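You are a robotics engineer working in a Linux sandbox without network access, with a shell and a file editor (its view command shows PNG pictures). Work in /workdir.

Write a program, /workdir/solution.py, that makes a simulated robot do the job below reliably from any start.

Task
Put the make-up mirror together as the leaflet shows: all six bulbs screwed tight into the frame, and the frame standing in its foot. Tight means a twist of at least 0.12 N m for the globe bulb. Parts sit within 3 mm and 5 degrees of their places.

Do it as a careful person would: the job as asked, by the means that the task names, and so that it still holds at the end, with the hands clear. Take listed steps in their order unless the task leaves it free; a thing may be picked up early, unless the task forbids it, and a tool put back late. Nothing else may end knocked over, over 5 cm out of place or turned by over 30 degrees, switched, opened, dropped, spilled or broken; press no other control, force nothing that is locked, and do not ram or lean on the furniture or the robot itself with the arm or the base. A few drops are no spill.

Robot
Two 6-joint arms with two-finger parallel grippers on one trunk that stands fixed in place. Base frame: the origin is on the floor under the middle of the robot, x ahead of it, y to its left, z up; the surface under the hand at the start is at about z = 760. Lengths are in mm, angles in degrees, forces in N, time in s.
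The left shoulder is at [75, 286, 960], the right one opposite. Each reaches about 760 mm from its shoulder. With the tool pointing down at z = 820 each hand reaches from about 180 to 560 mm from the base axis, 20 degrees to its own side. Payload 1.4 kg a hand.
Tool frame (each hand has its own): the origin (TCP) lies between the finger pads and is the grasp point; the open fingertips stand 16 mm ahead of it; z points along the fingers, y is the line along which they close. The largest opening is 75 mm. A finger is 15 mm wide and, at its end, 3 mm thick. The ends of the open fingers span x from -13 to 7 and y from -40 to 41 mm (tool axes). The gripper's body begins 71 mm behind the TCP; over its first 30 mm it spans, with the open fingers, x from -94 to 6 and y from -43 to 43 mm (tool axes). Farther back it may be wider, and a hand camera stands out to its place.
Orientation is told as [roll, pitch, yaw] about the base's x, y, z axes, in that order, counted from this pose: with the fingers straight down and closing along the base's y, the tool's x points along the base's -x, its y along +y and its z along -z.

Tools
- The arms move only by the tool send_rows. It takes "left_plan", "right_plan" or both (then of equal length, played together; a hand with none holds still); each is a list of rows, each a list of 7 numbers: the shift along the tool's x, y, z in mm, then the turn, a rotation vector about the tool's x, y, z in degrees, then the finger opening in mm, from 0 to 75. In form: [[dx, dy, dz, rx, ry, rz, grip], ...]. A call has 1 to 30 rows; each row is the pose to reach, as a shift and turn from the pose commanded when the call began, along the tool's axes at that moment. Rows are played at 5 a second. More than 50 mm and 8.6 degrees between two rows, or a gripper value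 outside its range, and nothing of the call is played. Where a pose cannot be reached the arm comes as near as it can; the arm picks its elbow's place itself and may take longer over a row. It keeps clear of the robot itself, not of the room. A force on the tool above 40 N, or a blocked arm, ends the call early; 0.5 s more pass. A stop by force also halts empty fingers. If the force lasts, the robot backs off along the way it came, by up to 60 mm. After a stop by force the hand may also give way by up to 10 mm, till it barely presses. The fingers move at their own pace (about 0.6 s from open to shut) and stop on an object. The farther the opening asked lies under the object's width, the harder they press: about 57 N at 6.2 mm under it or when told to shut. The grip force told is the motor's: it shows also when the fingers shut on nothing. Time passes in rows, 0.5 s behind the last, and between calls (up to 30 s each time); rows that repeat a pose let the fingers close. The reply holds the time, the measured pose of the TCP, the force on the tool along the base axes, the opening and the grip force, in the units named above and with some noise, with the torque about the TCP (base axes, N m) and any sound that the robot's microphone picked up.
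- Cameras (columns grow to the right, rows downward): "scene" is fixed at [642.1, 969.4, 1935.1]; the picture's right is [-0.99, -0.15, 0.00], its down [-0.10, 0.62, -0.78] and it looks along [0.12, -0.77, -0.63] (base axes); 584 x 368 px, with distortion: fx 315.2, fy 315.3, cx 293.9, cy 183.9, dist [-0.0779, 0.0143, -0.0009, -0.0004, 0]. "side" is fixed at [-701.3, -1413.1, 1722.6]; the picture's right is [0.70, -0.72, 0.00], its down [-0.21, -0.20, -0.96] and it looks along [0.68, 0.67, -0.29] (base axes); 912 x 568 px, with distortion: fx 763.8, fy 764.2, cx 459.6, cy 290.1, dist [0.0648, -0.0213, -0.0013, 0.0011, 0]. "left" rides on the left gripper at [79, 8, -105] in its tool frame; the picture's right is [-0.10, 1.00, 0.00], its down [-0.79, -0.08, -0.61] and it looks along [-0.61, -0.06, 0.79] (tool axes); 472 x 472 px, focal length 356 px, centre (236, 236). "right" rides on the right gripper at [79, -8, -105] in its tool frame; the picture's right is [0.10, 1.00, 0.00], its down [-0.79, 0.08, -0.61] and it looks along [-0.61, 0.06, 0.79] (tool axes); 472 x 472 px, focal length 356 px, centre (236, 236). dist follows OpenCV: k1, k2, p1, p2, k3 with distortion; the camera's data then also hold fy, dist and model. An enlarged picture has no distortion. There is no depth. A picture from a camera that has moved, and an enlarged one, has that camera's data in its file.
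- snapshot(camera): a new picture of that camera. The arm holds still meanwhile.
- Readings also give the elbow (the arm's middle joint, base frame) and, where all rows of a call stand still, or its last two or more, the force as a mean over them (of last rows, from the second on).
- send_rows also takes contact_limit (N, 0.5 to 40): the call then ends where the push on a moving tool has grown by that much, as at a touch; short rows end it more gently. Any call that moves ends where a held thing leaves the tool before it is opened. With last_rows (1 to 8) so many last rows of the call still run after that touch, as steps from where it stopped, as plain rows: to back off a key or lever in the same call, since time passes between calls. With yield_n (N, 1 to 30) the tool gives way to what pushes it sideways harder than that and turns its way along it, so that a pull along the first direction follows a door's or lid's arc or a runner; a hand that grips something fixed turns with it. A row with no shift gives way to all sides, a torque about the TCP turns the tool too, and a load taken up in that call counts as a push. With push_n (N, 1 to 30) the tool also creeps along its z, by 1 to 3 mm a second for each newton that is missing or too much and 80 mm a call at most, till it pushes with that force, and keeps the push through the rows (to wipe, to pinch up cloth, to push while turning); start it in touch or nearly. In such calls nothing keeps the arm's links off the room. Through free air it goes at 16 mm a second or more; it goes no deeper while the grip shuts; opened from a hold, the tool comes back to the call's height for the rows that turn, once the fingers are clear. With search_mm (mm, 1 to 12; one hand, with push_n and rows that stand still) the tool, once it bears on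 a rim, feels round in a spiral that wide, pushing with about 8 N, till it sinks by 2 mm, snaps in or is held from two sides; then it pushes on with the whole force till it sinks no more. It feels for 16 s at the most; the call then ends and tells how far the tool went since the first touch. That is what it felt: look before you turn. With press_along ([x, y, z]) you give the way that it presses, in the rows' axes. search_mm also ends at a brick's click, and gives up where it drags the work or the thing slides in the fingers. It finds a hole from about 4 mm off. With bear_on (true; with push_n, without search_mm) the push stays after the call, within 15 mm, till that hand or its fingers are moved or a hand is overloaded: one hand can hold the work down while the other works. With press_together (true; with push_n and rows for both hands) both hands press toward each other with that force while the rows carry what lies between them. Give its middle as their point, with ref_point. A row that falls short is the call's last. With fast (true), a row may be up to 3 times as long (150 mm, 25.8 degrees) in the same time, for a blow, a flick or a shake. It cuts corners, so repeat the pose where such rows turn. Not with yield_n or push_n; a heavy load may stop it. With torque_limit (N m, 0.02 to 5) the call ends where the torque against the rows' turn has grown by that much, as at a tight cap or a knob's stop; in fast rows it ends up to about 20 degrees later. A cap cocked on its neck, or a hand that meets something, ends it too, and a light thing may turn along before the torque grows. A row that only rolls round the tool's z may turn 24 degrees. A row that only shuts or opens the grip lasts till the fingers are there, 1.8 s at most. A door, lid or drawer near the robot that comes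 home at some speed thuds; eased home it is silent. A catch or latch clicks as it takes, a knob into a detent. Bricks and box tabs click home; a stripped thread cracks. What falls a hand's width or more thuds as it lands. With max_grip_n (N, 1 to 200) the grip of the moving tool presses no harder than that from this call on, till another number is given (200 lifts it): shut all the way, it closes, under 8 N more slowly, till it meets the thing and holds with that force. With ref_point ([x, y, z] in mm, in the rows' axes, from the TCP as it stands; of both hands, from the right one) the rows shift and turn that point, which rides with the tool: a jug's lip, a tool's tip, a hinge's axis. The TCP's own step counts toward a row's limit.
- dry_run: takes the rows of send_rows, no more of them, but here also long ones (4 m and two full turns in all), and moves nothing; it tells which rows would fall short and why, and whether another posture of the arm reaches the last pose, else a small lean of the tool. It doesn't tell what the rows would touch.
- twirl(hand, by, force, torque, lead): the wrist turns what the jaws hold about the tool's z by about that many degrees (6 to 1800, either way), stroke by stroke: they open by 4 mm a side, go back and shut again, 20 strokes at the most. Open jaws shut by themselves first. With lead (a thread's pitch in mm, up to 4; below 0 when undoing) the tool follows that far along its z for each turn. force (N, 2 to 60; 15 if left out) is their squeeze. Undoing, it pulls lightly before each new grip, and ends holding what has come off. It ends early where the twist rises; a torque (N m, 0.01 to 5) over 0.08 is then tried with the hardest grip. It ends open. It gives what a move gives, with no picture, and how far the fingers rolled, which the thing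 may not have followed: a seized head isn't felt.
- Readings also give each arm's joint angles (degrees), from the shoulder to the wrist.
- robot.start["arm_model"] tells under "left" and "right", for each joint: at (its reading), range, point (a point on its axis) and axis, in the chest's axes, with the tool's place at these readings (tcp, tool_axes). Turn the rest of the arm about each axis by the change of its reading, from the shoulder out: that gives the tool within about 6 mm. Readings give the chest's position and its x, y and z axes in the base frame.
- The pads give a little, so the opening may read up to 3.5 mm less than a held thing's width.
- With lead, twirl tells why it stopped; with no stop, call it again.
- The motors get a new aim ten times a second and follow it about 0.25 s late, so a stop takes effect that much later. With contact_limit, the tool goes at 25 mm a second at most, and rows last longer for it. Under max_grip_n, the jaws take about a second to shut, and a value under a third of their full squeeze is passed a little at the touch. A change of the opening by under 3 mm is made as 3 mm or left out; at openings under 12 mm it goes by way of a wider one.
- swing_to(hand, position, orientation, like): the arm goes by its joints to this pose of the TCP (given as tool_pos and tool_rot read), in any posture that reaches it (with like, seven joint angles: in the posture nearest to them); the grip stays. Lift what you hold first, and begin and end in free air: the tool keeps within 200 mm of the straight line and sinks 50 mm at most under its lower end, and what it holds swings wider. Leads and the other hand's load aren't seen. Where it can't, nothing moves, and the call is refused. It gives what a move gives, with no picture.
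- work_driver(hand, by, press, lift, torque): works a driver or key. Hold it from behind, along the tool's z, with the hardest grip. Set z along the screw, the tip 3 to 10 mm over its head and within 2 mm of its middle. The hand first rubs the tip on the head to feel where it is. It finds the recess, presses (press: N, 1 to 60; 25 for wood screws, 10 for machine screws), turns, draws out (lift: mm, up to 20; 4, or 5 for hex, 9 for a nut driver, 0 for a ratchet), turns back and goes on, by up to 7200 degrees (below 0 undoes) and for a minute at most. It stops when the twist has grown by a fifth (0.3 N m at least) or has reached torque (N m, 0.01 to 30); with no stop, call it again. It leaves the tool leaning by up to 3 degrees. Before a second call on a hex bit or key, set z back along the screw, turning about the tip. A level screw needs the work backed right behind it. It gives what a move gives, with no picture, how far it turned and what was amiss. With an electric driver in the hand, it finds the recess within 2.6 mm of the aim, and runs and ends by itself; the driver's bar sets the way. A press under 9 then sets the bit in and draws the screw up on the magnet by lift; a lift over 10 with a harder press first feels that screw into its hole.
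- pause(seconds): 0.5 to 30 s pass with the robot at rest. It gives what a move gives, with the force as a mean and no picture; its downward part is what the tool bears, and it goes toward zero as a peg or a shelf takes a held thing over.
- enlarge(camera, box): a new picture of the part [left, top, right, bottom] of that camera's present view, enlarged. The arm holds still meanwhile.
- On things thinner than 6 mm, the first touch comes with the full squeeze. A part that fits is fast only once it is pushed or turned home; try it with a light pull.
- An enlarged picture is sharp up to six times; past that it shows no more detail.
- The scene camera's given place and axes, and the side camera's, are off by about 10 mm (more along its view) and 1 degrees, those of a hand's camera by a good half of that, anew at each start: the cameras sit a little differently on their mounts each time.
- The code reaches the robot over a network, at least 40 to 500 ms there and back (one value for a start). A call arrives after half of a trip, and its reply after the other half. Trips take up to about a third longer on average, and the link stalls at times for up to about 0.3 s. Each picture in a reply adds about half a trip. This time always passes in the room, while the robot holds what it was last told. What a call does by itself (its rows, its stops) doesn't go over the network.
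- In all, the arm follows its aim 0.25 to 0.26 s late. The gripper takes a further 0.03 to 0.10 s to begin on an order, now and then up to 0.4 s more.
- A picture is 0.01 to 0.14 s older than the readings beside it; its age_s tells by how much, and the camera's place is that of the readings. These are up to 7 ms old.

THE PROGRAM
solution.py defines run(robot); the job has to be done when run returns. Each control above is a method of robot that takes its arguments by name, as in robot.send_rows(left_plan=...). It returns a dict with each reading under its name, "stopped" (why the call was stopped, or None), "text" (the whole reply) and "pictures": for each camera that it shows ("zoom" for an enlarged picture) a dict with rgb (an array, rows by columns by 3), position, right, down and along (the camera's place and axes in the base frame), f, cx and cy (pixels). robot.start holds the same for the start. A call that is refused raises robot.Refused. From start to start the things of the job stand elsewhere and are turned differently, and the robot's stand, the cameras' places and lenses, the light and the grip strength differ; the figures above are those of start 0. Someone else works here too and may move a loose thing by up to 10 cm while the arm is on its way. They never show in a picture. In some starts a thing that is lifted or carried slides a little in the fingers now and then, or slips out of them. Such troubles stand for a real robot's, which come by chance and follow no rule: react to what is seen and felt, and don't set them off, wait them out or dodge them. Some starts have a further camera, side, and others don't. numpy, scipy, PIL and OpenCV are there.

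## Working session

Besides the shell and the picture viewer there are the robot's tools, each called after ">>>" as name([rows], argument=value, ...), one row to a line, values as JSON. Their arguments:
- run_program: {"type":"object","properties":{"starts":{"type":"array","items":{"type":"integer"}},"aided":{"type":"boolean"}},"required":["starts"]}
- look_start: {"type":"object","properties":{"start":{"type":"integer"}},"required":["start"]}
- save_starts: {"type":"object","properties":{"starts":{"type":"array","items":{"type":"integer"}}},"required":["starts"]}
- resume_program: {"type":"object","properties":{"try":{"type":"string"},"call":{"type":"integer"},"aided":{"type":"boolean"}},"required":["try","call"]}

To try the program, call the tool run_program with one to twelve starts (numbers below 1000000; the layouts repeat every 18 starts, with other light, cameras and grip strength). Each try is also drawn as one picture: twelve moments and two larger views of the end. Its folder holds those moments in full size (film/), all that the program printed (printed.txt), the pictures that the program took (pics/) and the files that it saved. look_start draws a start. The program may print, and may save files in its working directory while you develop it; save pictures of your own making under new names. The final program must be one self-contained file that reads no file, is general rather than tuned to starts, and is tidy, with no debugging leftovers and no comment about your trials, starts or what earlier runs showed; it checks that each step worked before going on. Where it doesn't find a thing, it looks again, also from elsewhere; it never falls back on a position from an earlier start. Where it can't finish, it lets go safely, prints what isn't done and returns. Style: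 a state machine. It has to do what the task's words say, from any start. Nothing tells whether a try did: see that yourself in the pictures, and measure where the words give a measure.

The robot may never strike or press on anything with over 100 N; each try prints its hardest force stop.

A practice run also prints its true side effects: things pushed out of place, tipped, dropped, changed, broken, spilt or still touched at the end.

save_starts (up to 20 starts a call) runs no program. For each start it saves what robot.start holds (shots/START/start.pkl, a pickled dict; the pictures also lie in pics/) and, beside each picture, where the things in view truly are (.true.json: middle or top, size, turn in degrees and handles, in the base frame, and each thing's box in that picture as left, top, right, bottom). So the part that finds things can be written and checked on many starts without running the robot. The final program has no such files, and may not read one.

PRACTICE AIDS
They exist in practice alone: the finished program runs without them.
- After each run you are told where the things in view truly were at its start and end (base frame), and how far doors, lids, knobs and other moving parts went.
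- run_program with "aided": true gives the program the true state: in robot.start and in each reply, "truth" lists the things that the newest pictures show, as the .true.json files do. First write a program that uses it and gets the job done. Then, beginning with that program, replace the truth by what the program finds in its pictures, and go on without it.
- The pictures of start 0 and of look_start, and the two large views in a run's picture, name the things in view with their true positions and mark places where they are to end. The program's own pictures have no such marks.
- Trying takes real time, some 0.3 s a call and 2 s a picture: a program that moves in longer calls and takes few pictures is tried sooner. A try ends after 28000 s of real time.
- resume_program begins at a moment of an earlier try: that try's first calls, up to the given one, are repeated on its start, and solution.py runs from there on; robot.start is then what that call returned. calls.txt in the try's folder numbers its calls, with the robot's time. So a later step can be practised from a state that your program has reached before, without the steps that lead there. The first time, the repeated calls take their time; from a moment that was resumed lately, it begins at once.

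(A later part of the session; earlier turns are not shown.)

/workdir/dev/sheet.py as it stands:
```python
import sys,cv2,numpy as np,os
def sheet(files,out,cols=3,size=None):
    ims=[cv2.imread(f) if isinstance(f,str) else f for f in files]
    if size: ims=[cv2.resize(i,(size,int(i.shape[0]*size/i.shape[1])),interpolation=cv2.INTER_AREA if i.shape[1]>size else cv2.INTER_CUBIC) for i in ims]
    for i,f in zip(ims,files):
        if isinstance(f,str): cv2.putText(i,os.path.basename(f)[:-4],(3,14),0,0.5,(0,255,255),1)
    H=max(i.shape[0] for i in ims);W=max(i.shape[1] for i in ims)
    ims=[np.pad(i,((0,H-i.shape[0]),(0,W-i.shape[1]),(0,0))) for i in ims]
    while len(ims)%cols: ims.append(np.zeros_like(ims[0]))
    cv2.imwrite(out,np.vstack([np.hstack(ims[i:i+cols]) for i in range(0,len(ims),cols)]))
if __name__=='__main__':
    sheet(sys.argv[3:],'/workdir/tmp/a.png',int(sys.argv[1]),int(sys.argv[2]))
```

```bash
cd /workdir/dev; cat bulb.py space.py world.py arm.py
```

```text
# ---------------------------------------------------------------- bulbs

NECK, NECK_END, CAP, THREAD_END = 9.4, 22.0, 6.3, 31.0


def bulb_radius(s):
    """The bulb's radius at a distance s from the globe's middle toward the cap."""
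    stem = np.interp(s, [0, NECK_END, NECK_END + 0.01, THREAD_END, CAP_END, CAP_END + 0.01],
                     [NECK, NECK, CAP, CAP, 2.5, 0], left=0)
    return np.maximum(np.sqrt(np.maximum(GLOBE ** 2 - s ** 2, 0)), stem)


def bulb_outline(eye):
    """The outline of a bulb, its z toward the cap, as it is seen from eye."""
    def ring(axis, count):
        u = unit(np.cross(axis, eye + [0.01, 0.02, 0] + 9 * np.roll(axis, 1)))
        a = np.arange(count)[:, None] * 2 * np.pi / count
        return np.cos(a) * u + np.sin(a) * np.cross(axis, u)

    distance, across = np.linalg.norm(eye), max(np.hypot(*eye[:2]), 2 * NECK)
    toward, k = unit([*eye[:2] + 1e-6, 0]), GLOBE / np.linalg.norm(eye)
    n = ring(eye / distance, 48) * np.sqrt(1 - k * k) + k * eye / distance
    parts = [(GLOBE * n, n, np.cross(n, eye))]
    for radius, along in ((NECK, np.arange(15.5, 21, 1.0)), (CAP, np.arange(22.5, 31, 1.2))):
        for side in (1, -1):
            n = toward * radius / across + np.cross(Z, toward) * side * np.sqrt(1 - (radius / across) ** 2)
            parts.append((radius * n + np.outer(along, Z), np.tile(n, (len(along), 1)), np.tile(Z, (len(along), 1))))
    for radius, s, count in ((NECK, NECK_END, 28), (CAP, THREAD_END, 18)):
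        n = ring(Z, count)
        parts.append((radius * n + s * Z, n + Z, np.cross(Z, n)))
    points, outward, tangents = (np.vstack(a) for a in zip(*parts))
    rays = (points - eye) / np.linalg.norm(points - eye, axis=1, keepdims=True)
    normals = np.cross(rays, tangents)
    normals *= (np.sign((normals * outward).sum(1)) / (np.linalg.norm(normals, axis=1) + 1e-9))[:, None]
    probe = (points + 0.5 * normals)[:, None] + rays[:, None] * np.arange(-45, 45, 0.8)[:, None]
    free = (np.hypot(probe[..., 0], probe[..., 1]) >= bulb_radius(probe[..., 2])).all(1)
    tangents = tangents / np.linalg.norm(tangents, axis=1, keepdims=True)
    return Edges(points, points, normals, tangents, 'any', 1).only(free)


def bulb_pose(middle, axis):
    """A pose with its origin in the globe's middle and its z toward the cap."""
    side = unit(np.cross(axis, np.eye(3)[np.argmin(np.abs(axis))]))
    return pose(np.column_stack([side, np.cross(unit(axis), side), unit(axis)]), middle)


def fit_bulb(sights, T, reaches=(8, 5, 3, 2), spread=(30, 30, 30, 30), expected=None):
    """Fits a bulb's pose to pairs of a picture and its camera's pose. spread is how far its axis
    (degrees) and its middle's x, y and z (mm) may lie from the expected ones."""
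    expected = T if expected is None else expected
    prior = np.diag(1 / np.array([spread[0]] * 2 + list(spread), float) ** 2)
    for reach in reaches:
        rows, offsets, stem, visible = [], [], [], []
        for view, camera in sights:
            model = bulb_outline(apply(inv(T), camera[:3, 3]))
            C = inv(camera) @ T
            P, uv, n = image_edges(view, model, C)
            offset, found = find_edges(view, model, uv, n, reach)
            shown = view.shows(uv)
            g = (np.column_stack([n, -(n * P[:, :2]).sum(1) / P[:, 2]]) * view.f / P[:, 2:]) @ camera[:3, :3].T
            lever = np.outer(model.front[:, 2] * (model.front[:, 2] > 15.2), T[:3, 2])
            rows.append(np.hstack([np.radians(np.cross(lever, g)), g])[found & shown])
            offsets.append(offset[found & shown])
            stem.append(lever.any(1)[found & shown])
            visible.append(lever.any(1)[shown])
        J, r, stem, visible = np.vstack(rows), *map(np.concatenate, (offsets, stem, visible))
        back = np.concatenate([np.degrees(np.cross(T[:3, 2], expected[:3, 2])), expected[:3, 3] - T[:3, 3]])
        x = np.zeros(6)
        for scale in (1, 0.6, 0.4, 0.3, 0.3):
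            w = 1 / (1 + ((r - J @ x) / (scale * reach)) ** 2) ** 2
            x = np.linalg.solve(J.T @ (J * w[:, None]) + prior, J.T @ (w * r) + prior @ back)
        T = moved(T, x)
    good = abs(r - J @ x) < 1.0
    return T, (good & ~stem).sum() / max((~visible).sum(), 16), (good & stem).sum() / max(visible.sum(), 10)


# ---------------------------------------------------------------- clearance

FINGER = np.array([[-8, 0, 16], [5, 0, 17], [5, 3, 17], [6, 8, -11],
                   [6, 0, -71], [-94, 0, -71], [6, 32, -60], [-94, 8, -71.0]])


def hand_balls(opening):
    """Balls (x, y, z, radius) that cover the gripper and its camera, in the tool's axes."""
    finger = np.vstack([np.linspace(FINGER[a], FINGER[b], n) for a, b, n in ((0, 5, 12), (2, 3, 4), (3, 6, 5), (0, 6, 6))])
    finger = np.column_stack([finger + [0, opening / 2, 0], np.full(len(finger), 2.0)])
    body = [[x, y, -86, 16] for x in (-80, -44, -8) for y in (-42, -14, 14, 42)]
    rest = [[-44, 0, -125, 38], [-44, 0, -166, 48], [20, 0, -108, 12], [50, 0, -110, 12], [85, 0, -113, 26]]
    return np.vstack([finger, finger * [1, -1, 1, 1], body, rest])


def placed(T, balls):
    return np.column_stack([apply(T, balls[:, :3]), balls[:, 3]])


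def limb_balls(hand, q):
    """Balls that cover the upper arm and forearm, in the base frame."""
    shoulder, elbow, wrist = (T[:3, 3] for T in links(hand, q)[1:4])
    centres = np.vstack([np.linspace(shoulder, elbow, 5), np.linspace(elbow, wrist, 6)])
    return np.column_stack([centres, np.full(len(centres), 45.0)])


class Box:
    def __init__(self, T, low, high):
        self.inverse, self.middle, self.half = inv(T), np.add(low, high) / 2, np.subtract(high, low) / 2

    def gap(self, balls):
        d = abs(apply(self.inverse, balls[:, :3]) - self.middle) - self.half
        return (np.linalg.norm(np.maximum(d, 0), axis=1) + np.minimum(d.max(1), 0) - balls[:, 3]).min()


class Balls:
    def __init__(self, balls):
        self.balls = np.asarray(balls, float).reshape(-1, 4)

    def gap(self, balls):
        d = np.linalg.norm(balls[:, None, :3] - self.balls[:, :3], axis=-1) - balls[:, 3:] - self.balls[:, 3]
        return d.min(initial=999.0)


# ---------------------------------------------------------------- where things are

class World:
    """A Kalman filter over the errors of both arms' readings and the poses of the landmarks."""

    ARM_SPREAD = np.repeat([2.5, 2.5, 1.0, 8.0, 0.6, 0.8], 3)   # joints, shoulder turn and shift, tool turn and shift
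    ARMS = {'left': slice(0, 18), 'right': slice(18, 36)}
    MARKS = {'foot': slice(36, 42), 'frame': slice(42, 48), 'tray': slice(48, 54)}

    def __init__(self):
        self.x = np.zeros(54)
        self.P = np.diag(np.concatenate([self.ARM_SPREAD, self.ARM_SPREAD, np.ones(18)]) ** 2)
        self.nominal = {}

    def _errors(self, hand, x):
        a = (self.x if x is None else x)[self.ARMS[hand]]
        return a[:6], pose(p=SHOULDER[hand]) @ nudge(a[6:12]) @ pose(p=-SHOULDER[hand]), nudge(a[12:])

    def tool(self, hand, q, x=None):
        """The true pose of the tool at the joint readings q."""
        offsets, base, tip = self._errors(hand, x)
        return base @ links(hand, q + offsets)[-1] @ tip

    def readings(self, hand, T):
        """The joint readings at which the tool truly has the pose T, or None."""
        offsets, base, tip = self._errors(hand, None)
        q = joints(hand, inv(base) @ T @ inv(tip))
        return None if q is None else q - offsets

    def place(self, name, T, spread):
        """Starts a landmark anew at about this pose."""
        s = self.MARKS[name]
        self.nominal[name], self.x[s], self.P[s], self.P[:, s] = T, 0, 0, 0
        self.P[s, s] = np.diag(np.square(spread))

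    def loosen(self, name, spread):
        """Allows that a landmark has moved by about so much."""
        s = self.MARKS[name]
        self.P[s, s] += np.diag(np.square(spread))

    def mark(self, name, x=None):
        return moved(self.nominal[name], (self.x if x is None else x)[self.MARKS[name]])

    def observe(self, hand, q, eye, name, fit, gate=6.0):
        """Takes in a landmark's pose as a hand camera saw it, unless it is more than gate
        standard deviations off; returns that distance."""
        def miss(x):
            return difference(fit.C, eye @ inv(self.tool(hand, q, x)) @ self.mark(name, x))

        lever = np.eye(6)
        lever[3:, :3] = np.radians(np.cross(np.eye(3), fit.C[:3, 3] - eye[:3, 3]).T)
        noise = 2 * fit.covariance + lever @ np.diag(np.repeat([0.12, 0.4], 3) ** 2) @ lever.T
        x = self.x
        for _ in range(3):
            r, H = miss(x), np.zeros((6, len(x)))
            for i in np.r_[self.ARMS[hand], self.MARKS[name]]:
                H[:, i] = (r - miss(x + 0.01 * np.eye(len(x))[i])) / 0.01
            r = r + H @ (x - self.x)
            weight = np.linalg.inv(H @ self.P @ H.T + noise)
            gain = self.P @ H.T @ weight
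            x = self.x + gain @ r
        distance = float(np.sqrt(r @ weight @ r))
        if distance < gate:
            self.x, self.P = x, self.P - gain @ H @ self.P
            self.P = (self.P + self.P.T) / 2
        return distance


# ---------------------------------------------------------------- the arms

FRICTION_LAG = np.array([0.2, 0.5, 0.33, 0.25, 0.25, 0.27])   # degrees by which a moving joint trails its aim
JOINT_PLAY = np.array([0.25, 0.2, 0.25, 0.45, 0.45, 0.5])    # a move this long takes up half of that


class Trouble(Exception):
    """A step did not come off."""


class Link:
    """The robot's controls, and the newest readings."""

    def __init__(self, robot):
        self.robot, self.now = robot, dict(robot.start)

    def call(self, name, **arguments):
        reply = getattr(self.robot, name)(**arguments)
        self.now.update(reply)
        return reply


class Arm:
    """One arm with its hand camera. Poses are true ones: the errors of the readings and the
    joints' friction are made up for."""

    def __init__(self, link, world, hand):
        self.link, self.world, self.hand = link, world, hand
        self.aim = self.q                    # the joint angles last commanded
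        self.goal, self.sag = self.q, np.zeros(6)
        self.way = np.zeros(6)               # the way in which each joint was last driven
        self.grip = 75.0
        self.eye = None                      # the tool's pose in the camera's axes

    def reading(self, name):
        return self.link.now[f'{self.hand}_{name}']

    @property
    def told(self):
        return pose(Rotation.from_euler('xyz', self.reading('tool_rot'), degrees=True).as_matrix() @ DOWN,
                    self.reading('tool_pos'))

    @property
    def q(self):
        q = joints(self.hand, self.told)
        return np.delete(self.reading('joint angles'), 2) if q is None else q

    @property
    def tool(self):
        return self.world.tool(self.hand, self.q)

    @property
    def camera(self):
        return self.tool @ inv(self.eye)

    @property
    def opening(self):
        return self.reading('opening')

    def margin(self, T):
        return joint_margin(self.world.readings(self.hand, T))

    def balls(self, q=None, opening=None):
        q = self.q if q is None else q
        hand = hand_balls(self.grip if opening is None else opening)
        return np.vstack([placed(self.world.tool(self.hand, q), hand), limb_balls(self.hand, q)])

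    def gap(self, q, solids, opening=None):
        balls = self.balls(q, opening)
        return min(solid.gap(balls) for solid in solids)

    def solve(self, T):
        q = self.world.readings(self.hand, T)
        if joint_margin(q) < -1:
            raise Trouble(f'the {self.hand} hand cannot reach {T[:3, 3].round()}')
        return q

    def play(self, aims, grips=None, **options):
        """Commands these joint angles, a row each; returns why it was stopped, or None."""
        grips = [self.grip] * len(aims) if grips is None else grips
        for i in range(0, len(aims), 30):
            origin = inv(links(self.hand, self.aim)[-1])
            steps = [origin @ links(self.hand, q)[-1] for q in aims[i:i + 30]]
            plan = [[*map(float, S[:3, 3]), *map(float, rotvec(S[:3, :3])), float(g)] for S, g in zip(steps, grips[i:])]
            stopped = self.link.call('send_rows', **{f'{self.hand}_plan': plan}, **options)['stopped']
            self.aim, self.grip = aims[i:i + 30][-1], plan[-1][6]
            if stopped:
                self.aim, self.goal, self.way = self.q, self.q, np.zeros(6)
                return stopped
        return None

    def follow(self, path, hold=3, touching=False, **options):
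        """Runs through these joint readings, each aim ahead by its joint's friction. In free air
        the arm's present sag is made up for; while touching, the sag found before stays."""
        if not touching:
            self.goal, self.sag = self.q, self.aim - self.q - self.way * FRICTION_LAG
        aims = []
        for q in path:
            self.way = np.clip(self.way + (q - self.goal) / JOINT_PLAY, -1, 1)
            self.goal = q
            aims.append(q + self.sag + self.way * FRICTION_LAG)
        return self.play(aims + aims[-1:] * hold, **options)

    def line(self, T, step=30.0, turn=6.0, touching=False, **options):
        """Moves the TCP along a straight line to the pose T."""
        start = self.world.tool(self.hand, self.goal if touching else self.q)
        return self.follow([self.solve(P) for P in between(start, T, step, turn)], touching=touching, **options)

    def swing(self, T, step=35.0, turn=6.5, **options):
        """Moves to the pose T with all joints turning evenly."""
        a, b = self.q, self.solve(T)
        poses = [links(self.hand, q)[-1] for q in np.linspace(a, b, 21)]
        d = np.array([difference(A, B) for A, B in zip(poses[1:], poses)])
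        n = int(20 * max(np.linalg.norm(d[:, 3:], axis=1).max() / step, np.linalg.norm(d[:, :3], axis=1).max() / turn)) + 1
        return self.follow(list(np.linspace(a, b, n + 1)[1:]), **options)

    def settle(self, T, point=(0, 0, 0), within=0.8, tries=6):
        """Corrects until a point of the tool is where the pose T puts it; returns the distance left."""
        for attempt in range(tries + 1):
            left = np.linalg.norm(apply(T, point) - apply(self.tool, point))
            if attempt == tries or (left < within and np.linalg.norm(difference(T, self.tool)[:3]) < within):
                return left
            self.follow(list(self.q + np.outer((0.25, 0.5, 0.7), self.solve(T) - self.q)), hold=2)

    def set_grip(self, opening, **options):
        return self.play([self.aim], [opening], **options)

    def view(self):
        view = View(self.link.call('snapshot', camera=self.hand)['pictures'][self.hand])
        if self.eye is None:
            self.eye = fit_fingers(view, self.opening, inv(view.told) @ self.told).C
        for side in (1, -1):
            finger = (FINGER + [0, self.opening / 2, 0]) * [1, side, 1]
            view.hide(apply(self.eye, finger[:6]))
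            view.hide(apply(self.eye, finger[[0, 3, 4, 5, 6, 7]]))
        view.hide(apply(self.eye, [[x, y, z] for x in (-94, 4) for y in (-70, 70) for z in (-62, -75)]))
        return view
```

```bash
cd /workdir/dev; cat xl.py e4.py e8.py e9.py; cat mk.sh res.sh sh.sh lib.py
```

```text
# experiment helpers
import pickle
np.set_printoptions(precision=2,suppress=True,linewidth=200)
LYING=np.column_stack([-Z,X,-Y])
MODELS={'foot':FOOT,'frame':FRAME,'tray':TRAY}
class LogLink(Link):
    def __init__(s,r): super().__init__(r); s.log=[]
    def call(s,name,**kw):
        r=super().call(name,**kw)
        e={k:v for k,v in s.now.items() if k not in('pictures','arm_model')}; e.update(call=name,kw=kw); s.log.append(e)
        extra=[l for l in r['text'].split('\n') if not l.startswith(('time_s','left_','right_','chest','left joints','right joints','truth'))]
        if r['stopped'] or (extra and name not in('snapshot','enlarge')): print('  #',len(s.log),name,'STOP' if r['stopped'] else '',r['stopped'],' | '.join(extra)[:400])
        return r
def down(p,yaw=0,tilt=0): return pose(rot(Z,yaw)@rot(Y,-tilt)@DOWN,p)
def aimat(arm,target,dist,yaw,tilt,row=110,mar=4):
    while tilt<80:
        R=rot(Z,yaw)@rot(Y,-tilt)@DOWN
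        a=np.radians(37.7)+np.arctan((row-236)/356)
        p=np.array(target)-R@(np.array([79,0,-105])+dist*np.array([-np.sin(a),0,np.cos(a)]))
        if arm.margin(pose(R,p))>mar: return pose(R,p)
        tilt+=3
class G:
    def __init__(s,robot):
        s.link=LogLink(robot); s.w=World(); s.L=Arm(s.link,s.w,'left'); s.R=Arm(s.link,s.w,'right'); s.r=robot
    def mark(s,a,name,v=None,gate=99):
        v=v or a.view(); f=locate(v,MODELS[name],inv(a.camera)@s.w.mark(name))
        d=s.w.observe(a.hand,a.q,a.eye,name,f,gate)
        print(f'  mark #{len(s.link.log)} {a.hand} {name} share {f.share:.2f} n {f.count} dist {d:.1f} res',difference(a.camera@f.C,s.w.mark(name)))
        return f
    def show(s,a,tag='',T=None):
        print(f"{tag} #{len(s.link.log)} t={s.link.now['time_s']} {a.hand}",a.tool[:3,3],'' if T is None else difference(a.tool,T),'lag',a.aim-a.q,'F',a.reading('ft_force'),'M',a.reading('moment'),'open',a.opening,a.reading('grasp_force'))
    def solids(s,a,frame=None):
        O=s.w.nominal['foot']; o=s.R if a is s.L else s.L
        out=[Box(O,(-230,-900,-100),(900,900,0)),Box(O@pose(rot(Y,15),(68,0,-9)),(0,-215,0),(200,215,290)),Box(s.w.mark('foot'),(-45,-70,0),(45,70,32)),Balls(o.balls())]
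        if frame is not None: out+=[Box(frame,(-21,-90,-105),(8,90,105)),Box(frame,(-6,-25,-150),(6,25,0))]
        return out
    def swing(s,a,T,frame=None,**kw):
        S=s.solids(a,frame); gp=[min(a.gap(q,[x]) for q in np.linspace(a.q,a.solve(T),15)) for x in S]
        if min(gp)<10: print('  GAP',a.hand,np.array(gp))
        if min(gp)<0: raise Trouble('collision')
        return a.swing(T,**kw)
    def things(s,n): return [t for t in s.link.now['truth'] if n in t['name']]
    def zoom(s,c,p,size):
        k=s.r.start['pictures'].get(c) or s.link.call('snapshot',camera=c)['pictures'][c]
        d=np.array(p)-k['position']; z=d@k['along']
        u=k['cx']+k['f']*(d@k['right'])/z; v=k['cy']+k['f']*(d@k['down'])/z; r=k['f']*size/z/2
        return s.link.call('enlarge',camera=c,box=[int(b) for b in(u-r*1.58,v-r,u+r*1.58,v+r)])
    def state(s,**k):
        return dict(x=s.w.x,P=s.w.P,nominal=s.w.nominal,**{a.hand:dict(aim=a.aim,goal=a.goal,sag=a.sag,way=a.way,grip=a.grip,eye=a.eye) for a in(s.L,s.R)},**k)
    def keep(s,tag,**k):
        pickle.dump(s.state(**k),open(f'state_{tag}.pkl','wb')); print('KEEP',tag,'call',len(s.link.log))
    def restore(s,d):
        s.w.x,s.w.P,s.w.nominal=d['x'],d['P'],d['nominal']
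        for a in(s.L,s.R): vars(a).update(d[a.hand])
def run(robot):
    g=G(robot)
    try: main(g)
    finally: pickle.dump(g.link.log,open('log.pkl','wb')); g.keep('end')
def enl(g,a,v,p,half):
    uv=np.clip(v.project(apply(inv(a.camera),p)),half,472-half)
    return View(g.link.call('enlarge',camera=a.hand,box=[int(x) for x in(*(uv-half),*(uv+half))])['pictures']['zoom'])
def azel(T): a=T[:3,2]; return np.degrees([np.arctan2(a[1],a[0]),np.arcsin(a[2])])
def dirn(az,el): return rot(Z,az)@rot(Y,-el)@X
def tr(g,tag,key='pink',cam='side'):
    if cam: g.link.call('snapshot',camera=cam)
    print(tag,[(t['name'][-5:],t['centre'],t['yaw'],t['tilt']) for t in g.link.now['truth'] if key in t['name'] or ('bulb' in t['name'] and t['centre'][2]>830)])
HELD=np.array([-3,0,5.])
def holdpose(F,sock,out,alpha,roll):
    R=F[:3,:3]@rot(X,roll)@rot(Y,alpha-90)@DOWN
    return pose(R,apply(F,sock-[out,0,0])-R@HELD)
def hidefinger(v,C,opening,sides):
    for side in sides:
        finger=(FINGER+[0,opening/2,0])*[1,side,1]; v.hide(apply(C,finger[:6])); v.hide(apply(C,finger[[0,3,4,5,6,7]]))
def seebulb(g,sock,HB,left=True,tag=''):
    L,R,w=g.L,g.R,g.w; F=w.mark('frame')
    v=R.view(); z=enl(g,R,v,apply(F,sock-[18,0,0]),55)
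    for u in(v,z): hidefinger(u,inv(R.camera)@L.tool,L.opening,[1 if (inv(L.tool)@R.camera)[1,3]>0 else -1])
    f=refine([v],FRAME,inv(R.camera)@F); f=refine([v,z],FRAME,f.C,(4,3,2,2))
    S=[(z,inv(f.C))]
    B0=inv(F)@L.tool@HB
    if left:
        u=L.view(); fl=refine([u],FRAME,inv(L.camera)@F,spread=(.7,3)); S.append((u,inv(fl.C)))
    B,s1,s2=fit_bulb(S,B0,(20,12,8,5,3,2),(10,5,5,5))
    print(tag,'bulb',B[:3,3]-sock,'tip',apply(B,(0,0,34))-sock,azel(B),f'{s1:.2f} {s2:.2f} frame',difference(R.camera@f.C,F))
    return B,R.camera@f.C
def main(g):
    L,R,w=g.L,g.R,g.w
    g.restore(STATE); H=STATE['H']
    TIP=pose(None,(0,-25,-150))
    def see(update=True):
        nonlocal H
        v=L.view(); z=enl(g,L,v,w.mark('foot')[:3,3]+[0,0,45],90)
        f=locate(v,FRAME,inv(L.camera)@R.tool@H); o=locate(v,FOOT,inv(L.camera)@w.mark('foot'))
        f2=refine([v,z],FRAME,f.C,(4,3,2,2)); o2=refine([v,z],FOOT,o.C,(4,3,2,2))
        print('seen',f'{f.share:.2f} {o.share:.2f}',difference(inv(o2.C)@f2.C@TIP,pose(None,(0,-25,32))))
        if update: H=inv(R.tool)@w.mark('foot')@inv(o2.C)@f2.C
    def at(x,y,h,tilt): return w.mark('foot')@pose(rot(X,tilt),(x,y-25,32+h))@inv(TIP)@inv(H)
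    for h in(8,4):
        see(); R.line(at(0,5,h,6),step=4,turn=2); R.settle(at(0,5,h,6),apply(H@TIP,(0,0,0)),tries=3)
    see()
    g.keep('hover',H=H)
    def go(*pts,tag=''):
        P=[]; last=w.tool('right',R.goal)
        for p in pts: P+=between(last,at(*p),2,1); last=at(*p)
        R.follow([R.solve(T) for T in P],touching=True); g.show(R,tag,last); see(False)
    go((0,5,-9,6),tag='down')
    go((4,5,-9,6),(-4,5,-9,6),(7,5,-9,6),(-7,5,-9,6),(0,5,-9,6),tag='sweep')
    go((0,-4,-9,6),tag='side')
    go((0,-4,-12,0),(0,0,-15,0),tag='level')
    go((0,0,-30,0),tag='down')
    go((0,0,-42,0),tag='down')
    g.keep('in',H=H)
    g.zoom('side',w.mark('foot')[:3,3]+[0,0,100],400)
def main(g):
    L,R,w=g.L,g.R,g.w
    g.restore(STATE); F=w.mark('frame')
    w.loosen('tray',[.2,.2,.2,5,5,0]); w.P[9:12,9:12]+=np.eye(3)*25
    g.swing(L,aimat(L,(415,165,787),300,10,20),F); g.mark(L,'tray')
    Bp=bulb_pose((409,318,786),dirn(47,-21))
    def grasp(Bp):
        az,el=azel(Bp); Rm=rot(Z,az)@rot(Y,-42)@DOWN
        return pose(Rm,Bp[:3,3]-Rm@HELD)
    L.grip=55.
    g.swing(L,aimat(L,Bp[:3,3],200,0,5),F); S=[(L.view(),L.camera)]; Bp,s1,s2=fit_bulb(S,Bp,(14,8,5,3,2)); print(Bp[:3,3],azel(Bp),s1,s2)
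    g.swing(L,grasp(Bp)@pose(None,(0,0,-50)),F); S+=[(L.view(),L.camera)]; Bp,s1,s2=fit_bulb(S,Bp); print(Bp[:3,3],azel(Bp),s1,s2)
    T=grasp(Bp); L.line(T@pose(None,(0,0,-12)),step=10); L.line(T,step=4); L.settle(T,within=1,tries=3); g.show(L,'at',T)
    def inhand(HB):
        v=L.view(); HB,s1,s2=fit_bulb([(v,inv(L.eye))],HB,spread=(.1,9,9,9)); print('inhand',HB[:3,3],s1,L.opening); return HB
    HB=inhand(inv(L.tool)@Bp)
    L.set_grip(0,max_grip_n=12); g.show(L,'shut',T); HB=inhand(HB)
    L.line(moved(T,[0,0,0,0,0,60]),step=15); HB=inhand(HB); print('axis',HB[:3,2])
    sock=SOCKETS[0]; alpha=np.degrees(np.arctan2(-HB[0,2],HB[2,2]))
    g.swing(L,down([320,200,950],0,50),F)
    g.swing(L,holdpose(F,sock,110,alpha,-30),F); g.mark(L,'frame')
    g.swing(R,aimat(R,apply(F,sock-[20,0,0]),330,62,45,row=110),F); g.mark(R,'frame')
    F=w.mark('frame'); L.line(holdpose(F,sock,44,alpha,-30),step=15); g.mark(L,'frame'); F=w.mark('frame'); L.settle(holdpose(F,sock,44,alpha,-30))
    HB=inhand(HB); v=R.view(); z=enl(g,R,v,apply(F,sock),50)
    print('believed',(inv(F)@L.tool@HB)[:3,2:].T-[[0,0,0],sock])
    tr(g,'',cam=None)
    g.keep('before',HB=HB,alpha=alpha)
def main(g):
    L,R,w=g.L,g.R,g.w
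    g.restore(STATE); F=w.mark('frame'); HB=STATE['HB']; sock=SOCKETS[0]
    B,_=seebulb(g,sock,HB); HB=inv(L.tool)@F@B; print('HB',HB[:3,2:].T)
    def at(out,roll,dy=0,dz=0):
        Bm=F@pose(rot(X,roll),sock+[-out,dy,dz])
        z=HB[:3,2]; y=unit(Y-z*z[1])
        return Bm@inv(pose(np.column_stack([z,y,np.cross(z,y)]),HB[:3,3]))
    tip=apply(HB,(0,0,34))
    L.line(at(38,-45),step=5,turn=4); L.settle(at(38,-45),tip,.6)
    B,_=seebulb(g,sock,HB); HB=inv(L.tool)@F@B
    L.settle(at(37,-45),tip,.6)
    B,_=seebulb(g,sock,HB)
    g.keep('hover',HB=HB)
    for out in(33,30,27):
        L.line(at(out,-45),step=1.5,touching=True); g.show(L,f'out{out}',at(out,-45)); seebulb(g,sock,HB); tr(g,'',cam=None)
    g.keep('pushed',HB=HB)
    for r0 in(-45,-5):
        L.follow([L.solve(at(27,r)) for r in np.linspace(r0,r0+40,11)[1:]],touching=True); g.show(L,'turn',at(27,r0+40)); seebulb(g,sock,HB,False); tr(g,'',cam=None)
    g.keep('turned',HB=HB)
    L.set_grip(44); seebulb(g,sock,HB,False); tr(g,'',cam=None)
#!/bin/bash
cd /workdir/dev; cat "$@" > ../solution.py; python3 -m py_compile ../solution.py
#!/bin/bash
cd /workdir/dev; python3 - "$@" <<'P'
import sys,glob,base64
d=glob.glob(f'/workdir/runs/{int(sys.argv[1].split("_")[0]):03d}_start{sys.argv[1].split("_")[1] if "_" in sys.argv[1] else "*"}')[0]
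open('st.py','w').write('import base64,pickle\nSTATE=pickle.loads(base64.b64decode(%r))\n'%base64.b64encode(open(f'{d}/state_{sys.argv[2]}.pkl','rb').read()))
P
#!/bin/bash
# sh.sh RUN COLS SIZE python-slice-or-list   (indices into the run's own pictures, start pictures left out)
cd /workdir/dev; python3 - "$@" <<'P'
import sys,glob,numpy as np
from sheet import sheet
d=glob.glob(f'/workdir/runs/{int(sys.argv[1].split("_")[0]):03d}_start{sys.argv[1].split("_")[1] if "_" in sys.argv[1] else "*"}')[0]
f=sorted([x for x in glob.glob(d+'/pics/*.png') if '/000_' not in x],key=lambda x:int(x.split('/')[-1].split('_')[0]))
if len(sys.argv)>5: f=[x for x in f if sys.argv[5] in x.split('/')[-1]]
print(len(f),'pics')
sheet(list(eval('np.array(f)[np.r_['+sys.argv[4]+']]').tolist()),'/workdir/tmp/a.png',int(sys.argv[2]),int(sys.argv[3]))
P
import json,glob,pickle,time,sys
for f in('kin','vis','bulb','space','world','arm','xl'): exec(open(f'/workdir/dev/{f}.py').read())
def rundir(r):
    r=str(r); return glob.glob(f'/workdir/runs/{int(r.split("_")[0]):03d}_start{r.split("_")[1] if "_" in r else "*"}')[0]
def load(f):
    d=json.load(open(f[:-4]+'.json')); d['rgb']=cv2.imread(f)[:,:,::-1]; return View(d)
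def toolpose(d,h): return pose(Rotation.from_euler('xyz',d[h+'_tool_rot'],degrees=True).as_matrix()@DOWN,d[h+'_tool_pos'])
def pics(r):
    d=rundir(r); L=pickle.load(open(d+'/log.pkl','rb'))
    f=sorted([x for x in glob.glob(d+'/pics/*.png') if '/000_' not in x],key=lambda x:int(x.split('/')[-1].split('_')[0]))
    S=[(i+1,e) for i,e in enumerate(L) if e['call'] in('snapshot','enlarge')]
    return {i:(x,e) for x,(i,e) in zip(f[-len(S):],S)}
def draw(v,M,C,k=2):
    im=cv2.resize(v.rgb.astype(np.uint8)[:,:,::-1],None,fx=k,fy=k,interpolation=cv2.INTER_CUBIC)
    _,uv,n=image_edges(v,M,C); off,ok=find_edges(v,M,uv,n,2); ok&=abs(off)<1.2
    for p,o,s in zip(uv,ok,v.shows(uv)): cv2.circle(im,tuple(np.clip((p*k+(k-1)/2)*8,-1e5,1e5).astype(int)),10,(0,255,0) if o else (0,0,255) if s else (255,0,0),-1,cv2.LINE_AA,3)
    return im
from sheet import sheet
def world(r,tag):
    st=pickle.load(open(rundir(r)+f'/state_{tag}.pkl','rb')); w=World(); w.x,w.P,w.nominal=st['x'],st['P'],st['nominal']; return w,st
def sight(P,i,w,st,h):
    f,e=P[i]; return load(f),w.tool(h,joints(h,toolpose(e,h)))@inv(st[h]['eye'])
def drawb(v,cam,T,k=2): return draw(v,bulb_outline(apply(inv(T),cam[:3,3])),inv(cam)@T,k)
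def azel(T): a=T[:3,2]; return np.degrees([np.arctan2(a[1],a[0]),np.arcsin(a[2])])
def dirn(az,el): return rot(Z,az)@rot(Y,-el)@X
def hidden(v,eye,opening):
    for side in (1,-1):
        finger=(FINGER+[0,opening/2,0])*[1,side,1]; v.hide(apply(eye,finger[:6])); v.hide(apply(eye,finger[[0,3,4,5,6,7]]))
    v.hide(apply(eye,[[x,y,z] for x in(-94,4) for y in(-70,70) for z in(-62,-75)])); return v
```

View /workdir/start0/pics/000_side.png

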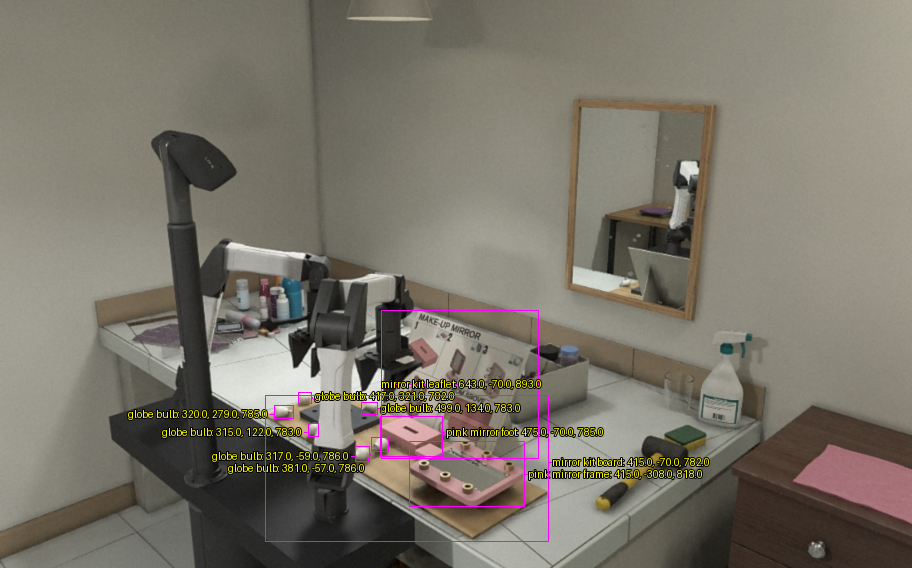

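```bash
cd /workdir; ls runs; ls runs/017_start0 runs/017_start0/pics | head -60; cat runs/017_start0/printed.txt; cat shots/0/pics/000_side.true.json | head -c 3000
```

```text
002_start17
003_start14
004_start0
005_start0
006_start0
006_start7
007_start0
008_start0
009_start0
010_start0
011_start0
012_start0
013_start0
014_start0
015_start0
016_start0
017_start0
runs/017_start0:
calls.txt
film
film.png
log.pkl
pics
printed.txt
solution.py
state_end.pkl
state_hover.pkl
state_pushed.pkl
state_turned.pkl

runs/017_start0/pics:
175_zoom.json
175_zoom.png
176_right.json
176_right.png
177_zoom.json
177_zoom.png
178_left.json
178_left.png
182_right.json
182_right.png
183_zoom.json
183_zoom.png
184_left.json
184_left.png
187_right.json
187_right.png
188_zoom.json
188_zoom.png
189_left.json
189_left.png
191_right.json
191_right.png
192_zoom.json
192_zoom.png
193_left.json
193_left.png
196_right.json
196_right.png
197_zoom.json
197_zoom.png
198_left.json
198_left.png
200_right.json
200_right.png
201_zoom.json
201_zoom.png
202_left.json
202_left.png
204_right.json
204_right.png
205_zoom.json
205_zoom.png
207_right.json
207_right.png
208_zoom.json
208_zoom.png
 bulb [-41.08  -1.02  -0.3 ] tip [-7.26 -4.35 -1.46] [-5.63 -1.95] 0.85 0.55 frame [ 0.   -0.01  0.01  0.08  0.8   0.54]
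HB [[-0.4  -0.06  0.92]
 [-2.89  0.82  7.69]]
 bulb [-37.76  -0.59   1.36] tip [-3.78  0.1   0.43] [ 1.16 -1.57] 0.86 0.62 frame [ 0.07 -0.05 -0.07  0.06  0.64  0.47]
 bulb [-36.66   0.63   0.14] tip [-2.66  0.52  0.15] [-0.18  0.02] 0.90 0.57 frame [ 0.01 -0.03  0.09  0.22  0.92  0.43]
KEEP hover call 13
out33 #14 t=209.8 left [410.71  -1.78 854.01] [-0.35 -0.22  0.2  -0.44  0.62 -0.  ] lag [-0.41  0.36 -0.63  0.08 -0.63 -0.44] F [-2.8, 2.3, 1.4] M [-0.08, 0.02, 0.0] open 32.0 15.8
 bulb [-33.69   0.78   0.1 ] tip [0.31 0.91 0.22] [0.2 0.2] 0.94 0.69 frame [ 0.04 -0.03  0.08  0.26  0.92  0.46]
 [('frame', [467.0, -70.0, 904.0], -90.0, 91), (' bulb', [428.0, -1.0, 856.0], 94.0, 91), (' foot', [476.0, -70.0, 785.0], -90.0, 0)]
out30 #18 t=212.2 left [413.59  -1.93 855.01] [-0.53 -0.3   0.18 -0.55  0.43  0.95] lag [-0.42  0.48 -0.7   0.28 -0.6  -0.5 ] F [-3.1, 2.0, 2.7] M [-0.06, 0.01, 0.04] open 32.0 16.2
 bulb [-32.46   0.4   -0.19] tip [1.53 0.3  0.75] [-0.17  1.59] 0.65 0.71 frame [0.06 1.24 0.06 3.65 0.83 0.37]
 [('frame', [470.0, -70.0, 904.0], -90.0, 90), (' bulb', [432.0, -1.0, 857.0], 94.0, 91), (' foot', [476.0, -70.0, 785.0], -90.0, 0)]
out27 #22 t=214.9 left [415.54  -2.63 854.82] [-0.62 -0.15 -0.25 -1.6  -0.29  0.69] lag [-0.41  0.55 -0.82  0.38 -0.13 -0.52] F [-3.5, 2.1, 1.9] M [-0.08, -0.04, 0.0] open 32.0 16.1
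 bulb [-31.79  -2.52   0.8 ] tip [ 1.77  2.4  -1.49] [ 8.33 -3.86] 0.48 0.50 frame [ 0.    1.23 -0.47  3.38  0.68  0.5 ]
 [('frame', [469.0, -70.0, 904.0], -90.0, 90), (' bulb', [433.0, -2.0, 857.0], 93.0, 91), (' foot', [476.0, -70.0, 785.0], -90.0, 0)]
KEEP pushed call 25
turn #26 t=218.9 left [415.97  -4.22 856.16] [-0.42  0.06 -0.73 -1.17 -2.02  1.88] lag [-0.02  1.04 -0.6   0.02  0.8  -0.05] F [-1.7, 4.1, 1.4] M [-0.16, 0.0, -0.2] open 32.0 12.0
 bulb [-29.75  -2.06   0.99] tip [ 3.81  2.59 -1.86] [ 7.89 -4.8 ] 0.38 0.42 frame [ 0.26  1.3   0.31  4.04 -0.13  0.02]
 [('frame', [470.0, -71.0, 905.0], -89.0, 90), (' bulb', [435.0, -3.0, 857.0], -88.0, 90), (' foot', [476.0, -70.0, 785.0], -90.0, 0)]
  # 29 send_rows  None left hand out of reach, approached as far as the arm can: row 6 (row 6: the arm would meet the other arm; short by 1.0 mm and 4.0 degrees)
turn #29 t=221.3 left [415.29  -4.17 856.46] [-20.49  -0.01  -1.06  -1.85  -1.98   1.97] lag [  2.19   8.49 -11.18  11.27   9.98 -10.43] F [-2.9, 4.5, 2.6] M [-0.08, 0.04, 0.01] open 32.0 11.5
 bulb [-29.07  -3.93   0.6 ] tip [ 3.84  4.25 -1.89] [13.96 -4.19] 0.12 0.47 frame [ 0.27  1.02  0.72  3.45 -0.08  0.11]
 [('frame', [470.0, -71.0, 904.0], -89.0, 90), (' bulb', [434.0, -3.0, 857.0], -89.0, 90), (' foot', [476.0, -70.0, 785.0], -90.0, 0)]
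KEEP turned call 31
 bulb [-25.75  -2.83   1.37] tip [ 5.29  9.43 -5.11] [ 21.57 -10.99] 0.06 0.43 frame [ 0.29 -0.02  0.48  0.5   0.35  0.07]
 [('frame', [467.0, -71.0, 904.0], -89.0, 91), (' bulb', [433.0, -3.0, 856.0], -92.0, 91), (' foot', [476.0, -70.0, 785.0], -90.0, 0)]
KEEP end call 34
{"time_s": 0.0, "things": [{"name": "pink mirror frame", "centre": [415.0, -308.0, 818.0], "size": [180.0, 255.0, 29.0], "yaw": 180.0, "tilt": 0, "foot_top_z": [804.0, 833.0], "box": [409, 441, 524, 506]}, {"name": "globe bulb", "centre": [417.0, 321.0, 782.0], "size": [34.0, 34.0, 51.0], "yaw": 10.0, "tilt": 68, "foot_top_z": [754.0, 811.0], "box": [298, 392, 311, 403]}, {"name": "globe bulb", "centre": [315.0, 122.0, 783.0], "size": [34.0, 34.0, 51.0], "yaw": -58.0, "tilt": 70, "foot_top_z": [755.0, 811.0], "box": [308, 423, 318, 436]}, {"name": "globe bulb", "centre": [320.0, 279.0, 785.0], "size": [34.0, 34.0, 51.0], "yaw": 38.0, "tilt": 90, "foot_top_z": [765.0, 806.0], "box": [274, 405, 293, 418]}, {"name": "globe bulb", "centre": [499.0, 134.0, 783.0], "size": [34.0, 34.0, 51.0], "yaw": 52.0, "tilt": 70, "foot_top_z": [752.0, 814.0], "box": [361, 402, 377, 414]}, {"name": "globe bulb", "centre": [381.0, -57.0, 786.0], "size": [34.0, 34.0, 51.0], "yaw": 96.0, "tilt": 90, "foot_top_z": [763.0, 808.0], "box": [371, 437, 388, 451]}, {"name": "globe bulb", "centre": [317.0, -59.0, 786.0], "size": [34.0, 34.0, 51.0], "yaw": -93.0, "tilt": 90, "foot_top_z": [765.0, 807.0], "box": [355, 446, 369, 461]}, {"name": "mirror kit board", "centre": [415.0, -70.0, 782.0], "size": [800.0, 250.0, 44.0], "yaw": -90.0, "tilt": 0, "foot_top_z": [760.0, 804.0], "box": [265, 395, 548, 541]}, {"name": "pink mirror foot", "centre": [475.0, -70.0, 785.0], "size": [140.0, 90.0, 32.0], "yaw": -90.0, "tilt":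 0, "foot_top_z": [769.0, 801.0], "box": [380, 416, 442, 456]}, {"name": "mirror kit leaflet", "centre": [643.0, -70.0, 893.0], "size": [420.0, 193.0, 265.0], "yaw": -90.0, "tilt": 0, "foot_top_z": [760.0, 1025.0], "box": [381, 310, 538, 458]}]}
```

```bash
cd /workdir; ls runs/002_start17/pics runs/003_start14/pics runs/004_start0/pics | head -120; cat runs/004_start0/printed.txt | head -30; ls tmp
```

```text
runs/002_start17/pics:
000_left.json
000_left.png
000_right.json
000_right.png
000_scene.json
000_scene.png
000_side.json
000_side.png

runs/003_start14/pics:
000_left.json
000_left.png
000_right.json
000_right.png
000_scene.json
000_scene.png
000_side.json
000_side.png
001_zoom.json
001_zoom.png
002_zoom.json
002_zoom.png
003_zoom.json
003_zoom.png
004_zoom.json
004_zoom.png
005_zoom.json
005_zoom.png
006_zoom.json
006_zoom.png
007_zoom.json
007_zoom.png
008_zoom.json
008_zoom.png

runs/004_start0/pics:
000_left.json
000_left.png
000_right.json
000_right.png
000_scene.json
000_scene.png
000_side.json
000_side.png
Traceback (most recent call last):
  File "solution.py", line 159, in run
    try: main(g)
         ~~~~^^^
  File "solution.py", line 170, in main
    look(h,fr,380,0,-10)
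    ~~~~^^^^^^^^^^^^^^^^
  File "solution.py", line 168, in look
    g.jgo(h,pose(R,p),hold=2); g.show(h); g.snap(h)
    ~~~~~^^^^^^^^^^^^^^^^^^^^
  File "solution.py", line 137, in jgo
    P=[links(h,a+(b-a)*k/n)[-1] for k in range(n+1)]
                  ~^~
TypeError: unsupported operand type(s) for -: 'NoneType' and 'float'
a.png
b.png
log.pkl
ov0.png
ov1.png
ov2.png
state_atcollar.pkl
state_end.pkl
```

```bash
cd /workdir/dev; python3 -c "
from sheet import sheet
import glob
sheet(sorted(glob.glob('/workdir/runs/003_start14/pics/00[1-8]_zoom.png'))[:4],'/workdir/tmp/a.png',2,900)
"; ls ../runs/005_start0/pics ../runs/006_start0/pics
```

```text
../runs/005_start0/pics:
000_left.json
000_left.png
000_right.json
000_right.png
000_scene.json
000_scene.png
000_side.json
000_side.png
002_right.json
002_right.png
004_right.json
004_right.png
007_right.json
007_right.png
009_right.json
009_right.png
011_right.json
011_right.png
014_right.json
014_right.png
016_right.json
016_right.png
017_zoom.json
017_zoom.png
020_right.json
020_right.png
021_zoom.json
021_zoom.png
023_right.json
023_right.png
025_right.json
025_right.png
027_right.json
027_right.png
030_right.json
030_right.png
032_right.json
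032_right.png
034_right.json
034_right.png
038_left.json
038_left.png
040_left.json
040_left.png
043_left.json
043_left.png
045_left.json
045_left.png
047_left.json
047_left.png
050_left.json
050_left.png
051_zoom.json
051_zoom.png
053_left.json
053_left.png
054_zoom.json
054_zoom.png
056_left.json
056_left.png
058_left.json
058_left.png
061_left.json
061_left.png
063_left.json
063_left.png
065_left.json
065_left.png
067_left.json
067_left.png
068_zoom.json
068_zoom.png
069_zoom.json
069_zoom.png
070_zoom.json
070_zoom.png
071_zoom.json
071_zoom.png

../runs/006_start0/pics:
000_left.json
000_left.png
000_right.json
000_right.png
000_scene.json
000_scene.png
000_side.json
000_side.png
001_left.json
001_left.png
002_right.json
002_right.png
004_right.json
004_right.png
011_right.json
011_right.png
014_right.json
014_right.png
021_right.json
021_right.png
023_right.json
023_right.png
025_right.json
025_right.png
028_right.json
028_right.png
035_right.json
035_right.png
037_right.json
037_right.png
040_right.json
040_right.png
042_right.json
042_right.png
044_right.json
044_right.png
047_right.json
047_right.png
049_right.json
049_right.png
052_right.json
052_right.png
054_right.json
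054_right.png
057_right.json
057_right.png
059_right.json
059_right.png
064_right.json
064_right.png
068_right.json
068_right.png
073_right.json
073_right.png
081_right.json
081_right.png
085_right.json
085_right.png
090_right.json
090_right.png
098_right.json
098_right.png
102_right.json
102_right.png
107_right.json
107_right.png
115_right.json
115_right.png
119_right.json
119_right.png
124_right.json
124_right.png
132_right.json
132_right.png
136_right.json
136_right.png
140_right.json
140_right.png
148_right.json
148_right.png
153_right.json
153_right.png
157_right.json
157_right.png
164_left.json
164_left.png
167_left.json
167_left.png
169_left.json
169_left.png
171_left.json
171_left.png
174_left.json
174_left.png
176_left.json
176_left.png
179_left.json
179_left.png
181_left.json
181_left.png
183_left.json
183_left.png
186_left.json
186_left.png
188_left.json
188_left.png
190_left.json
190_left.png
```

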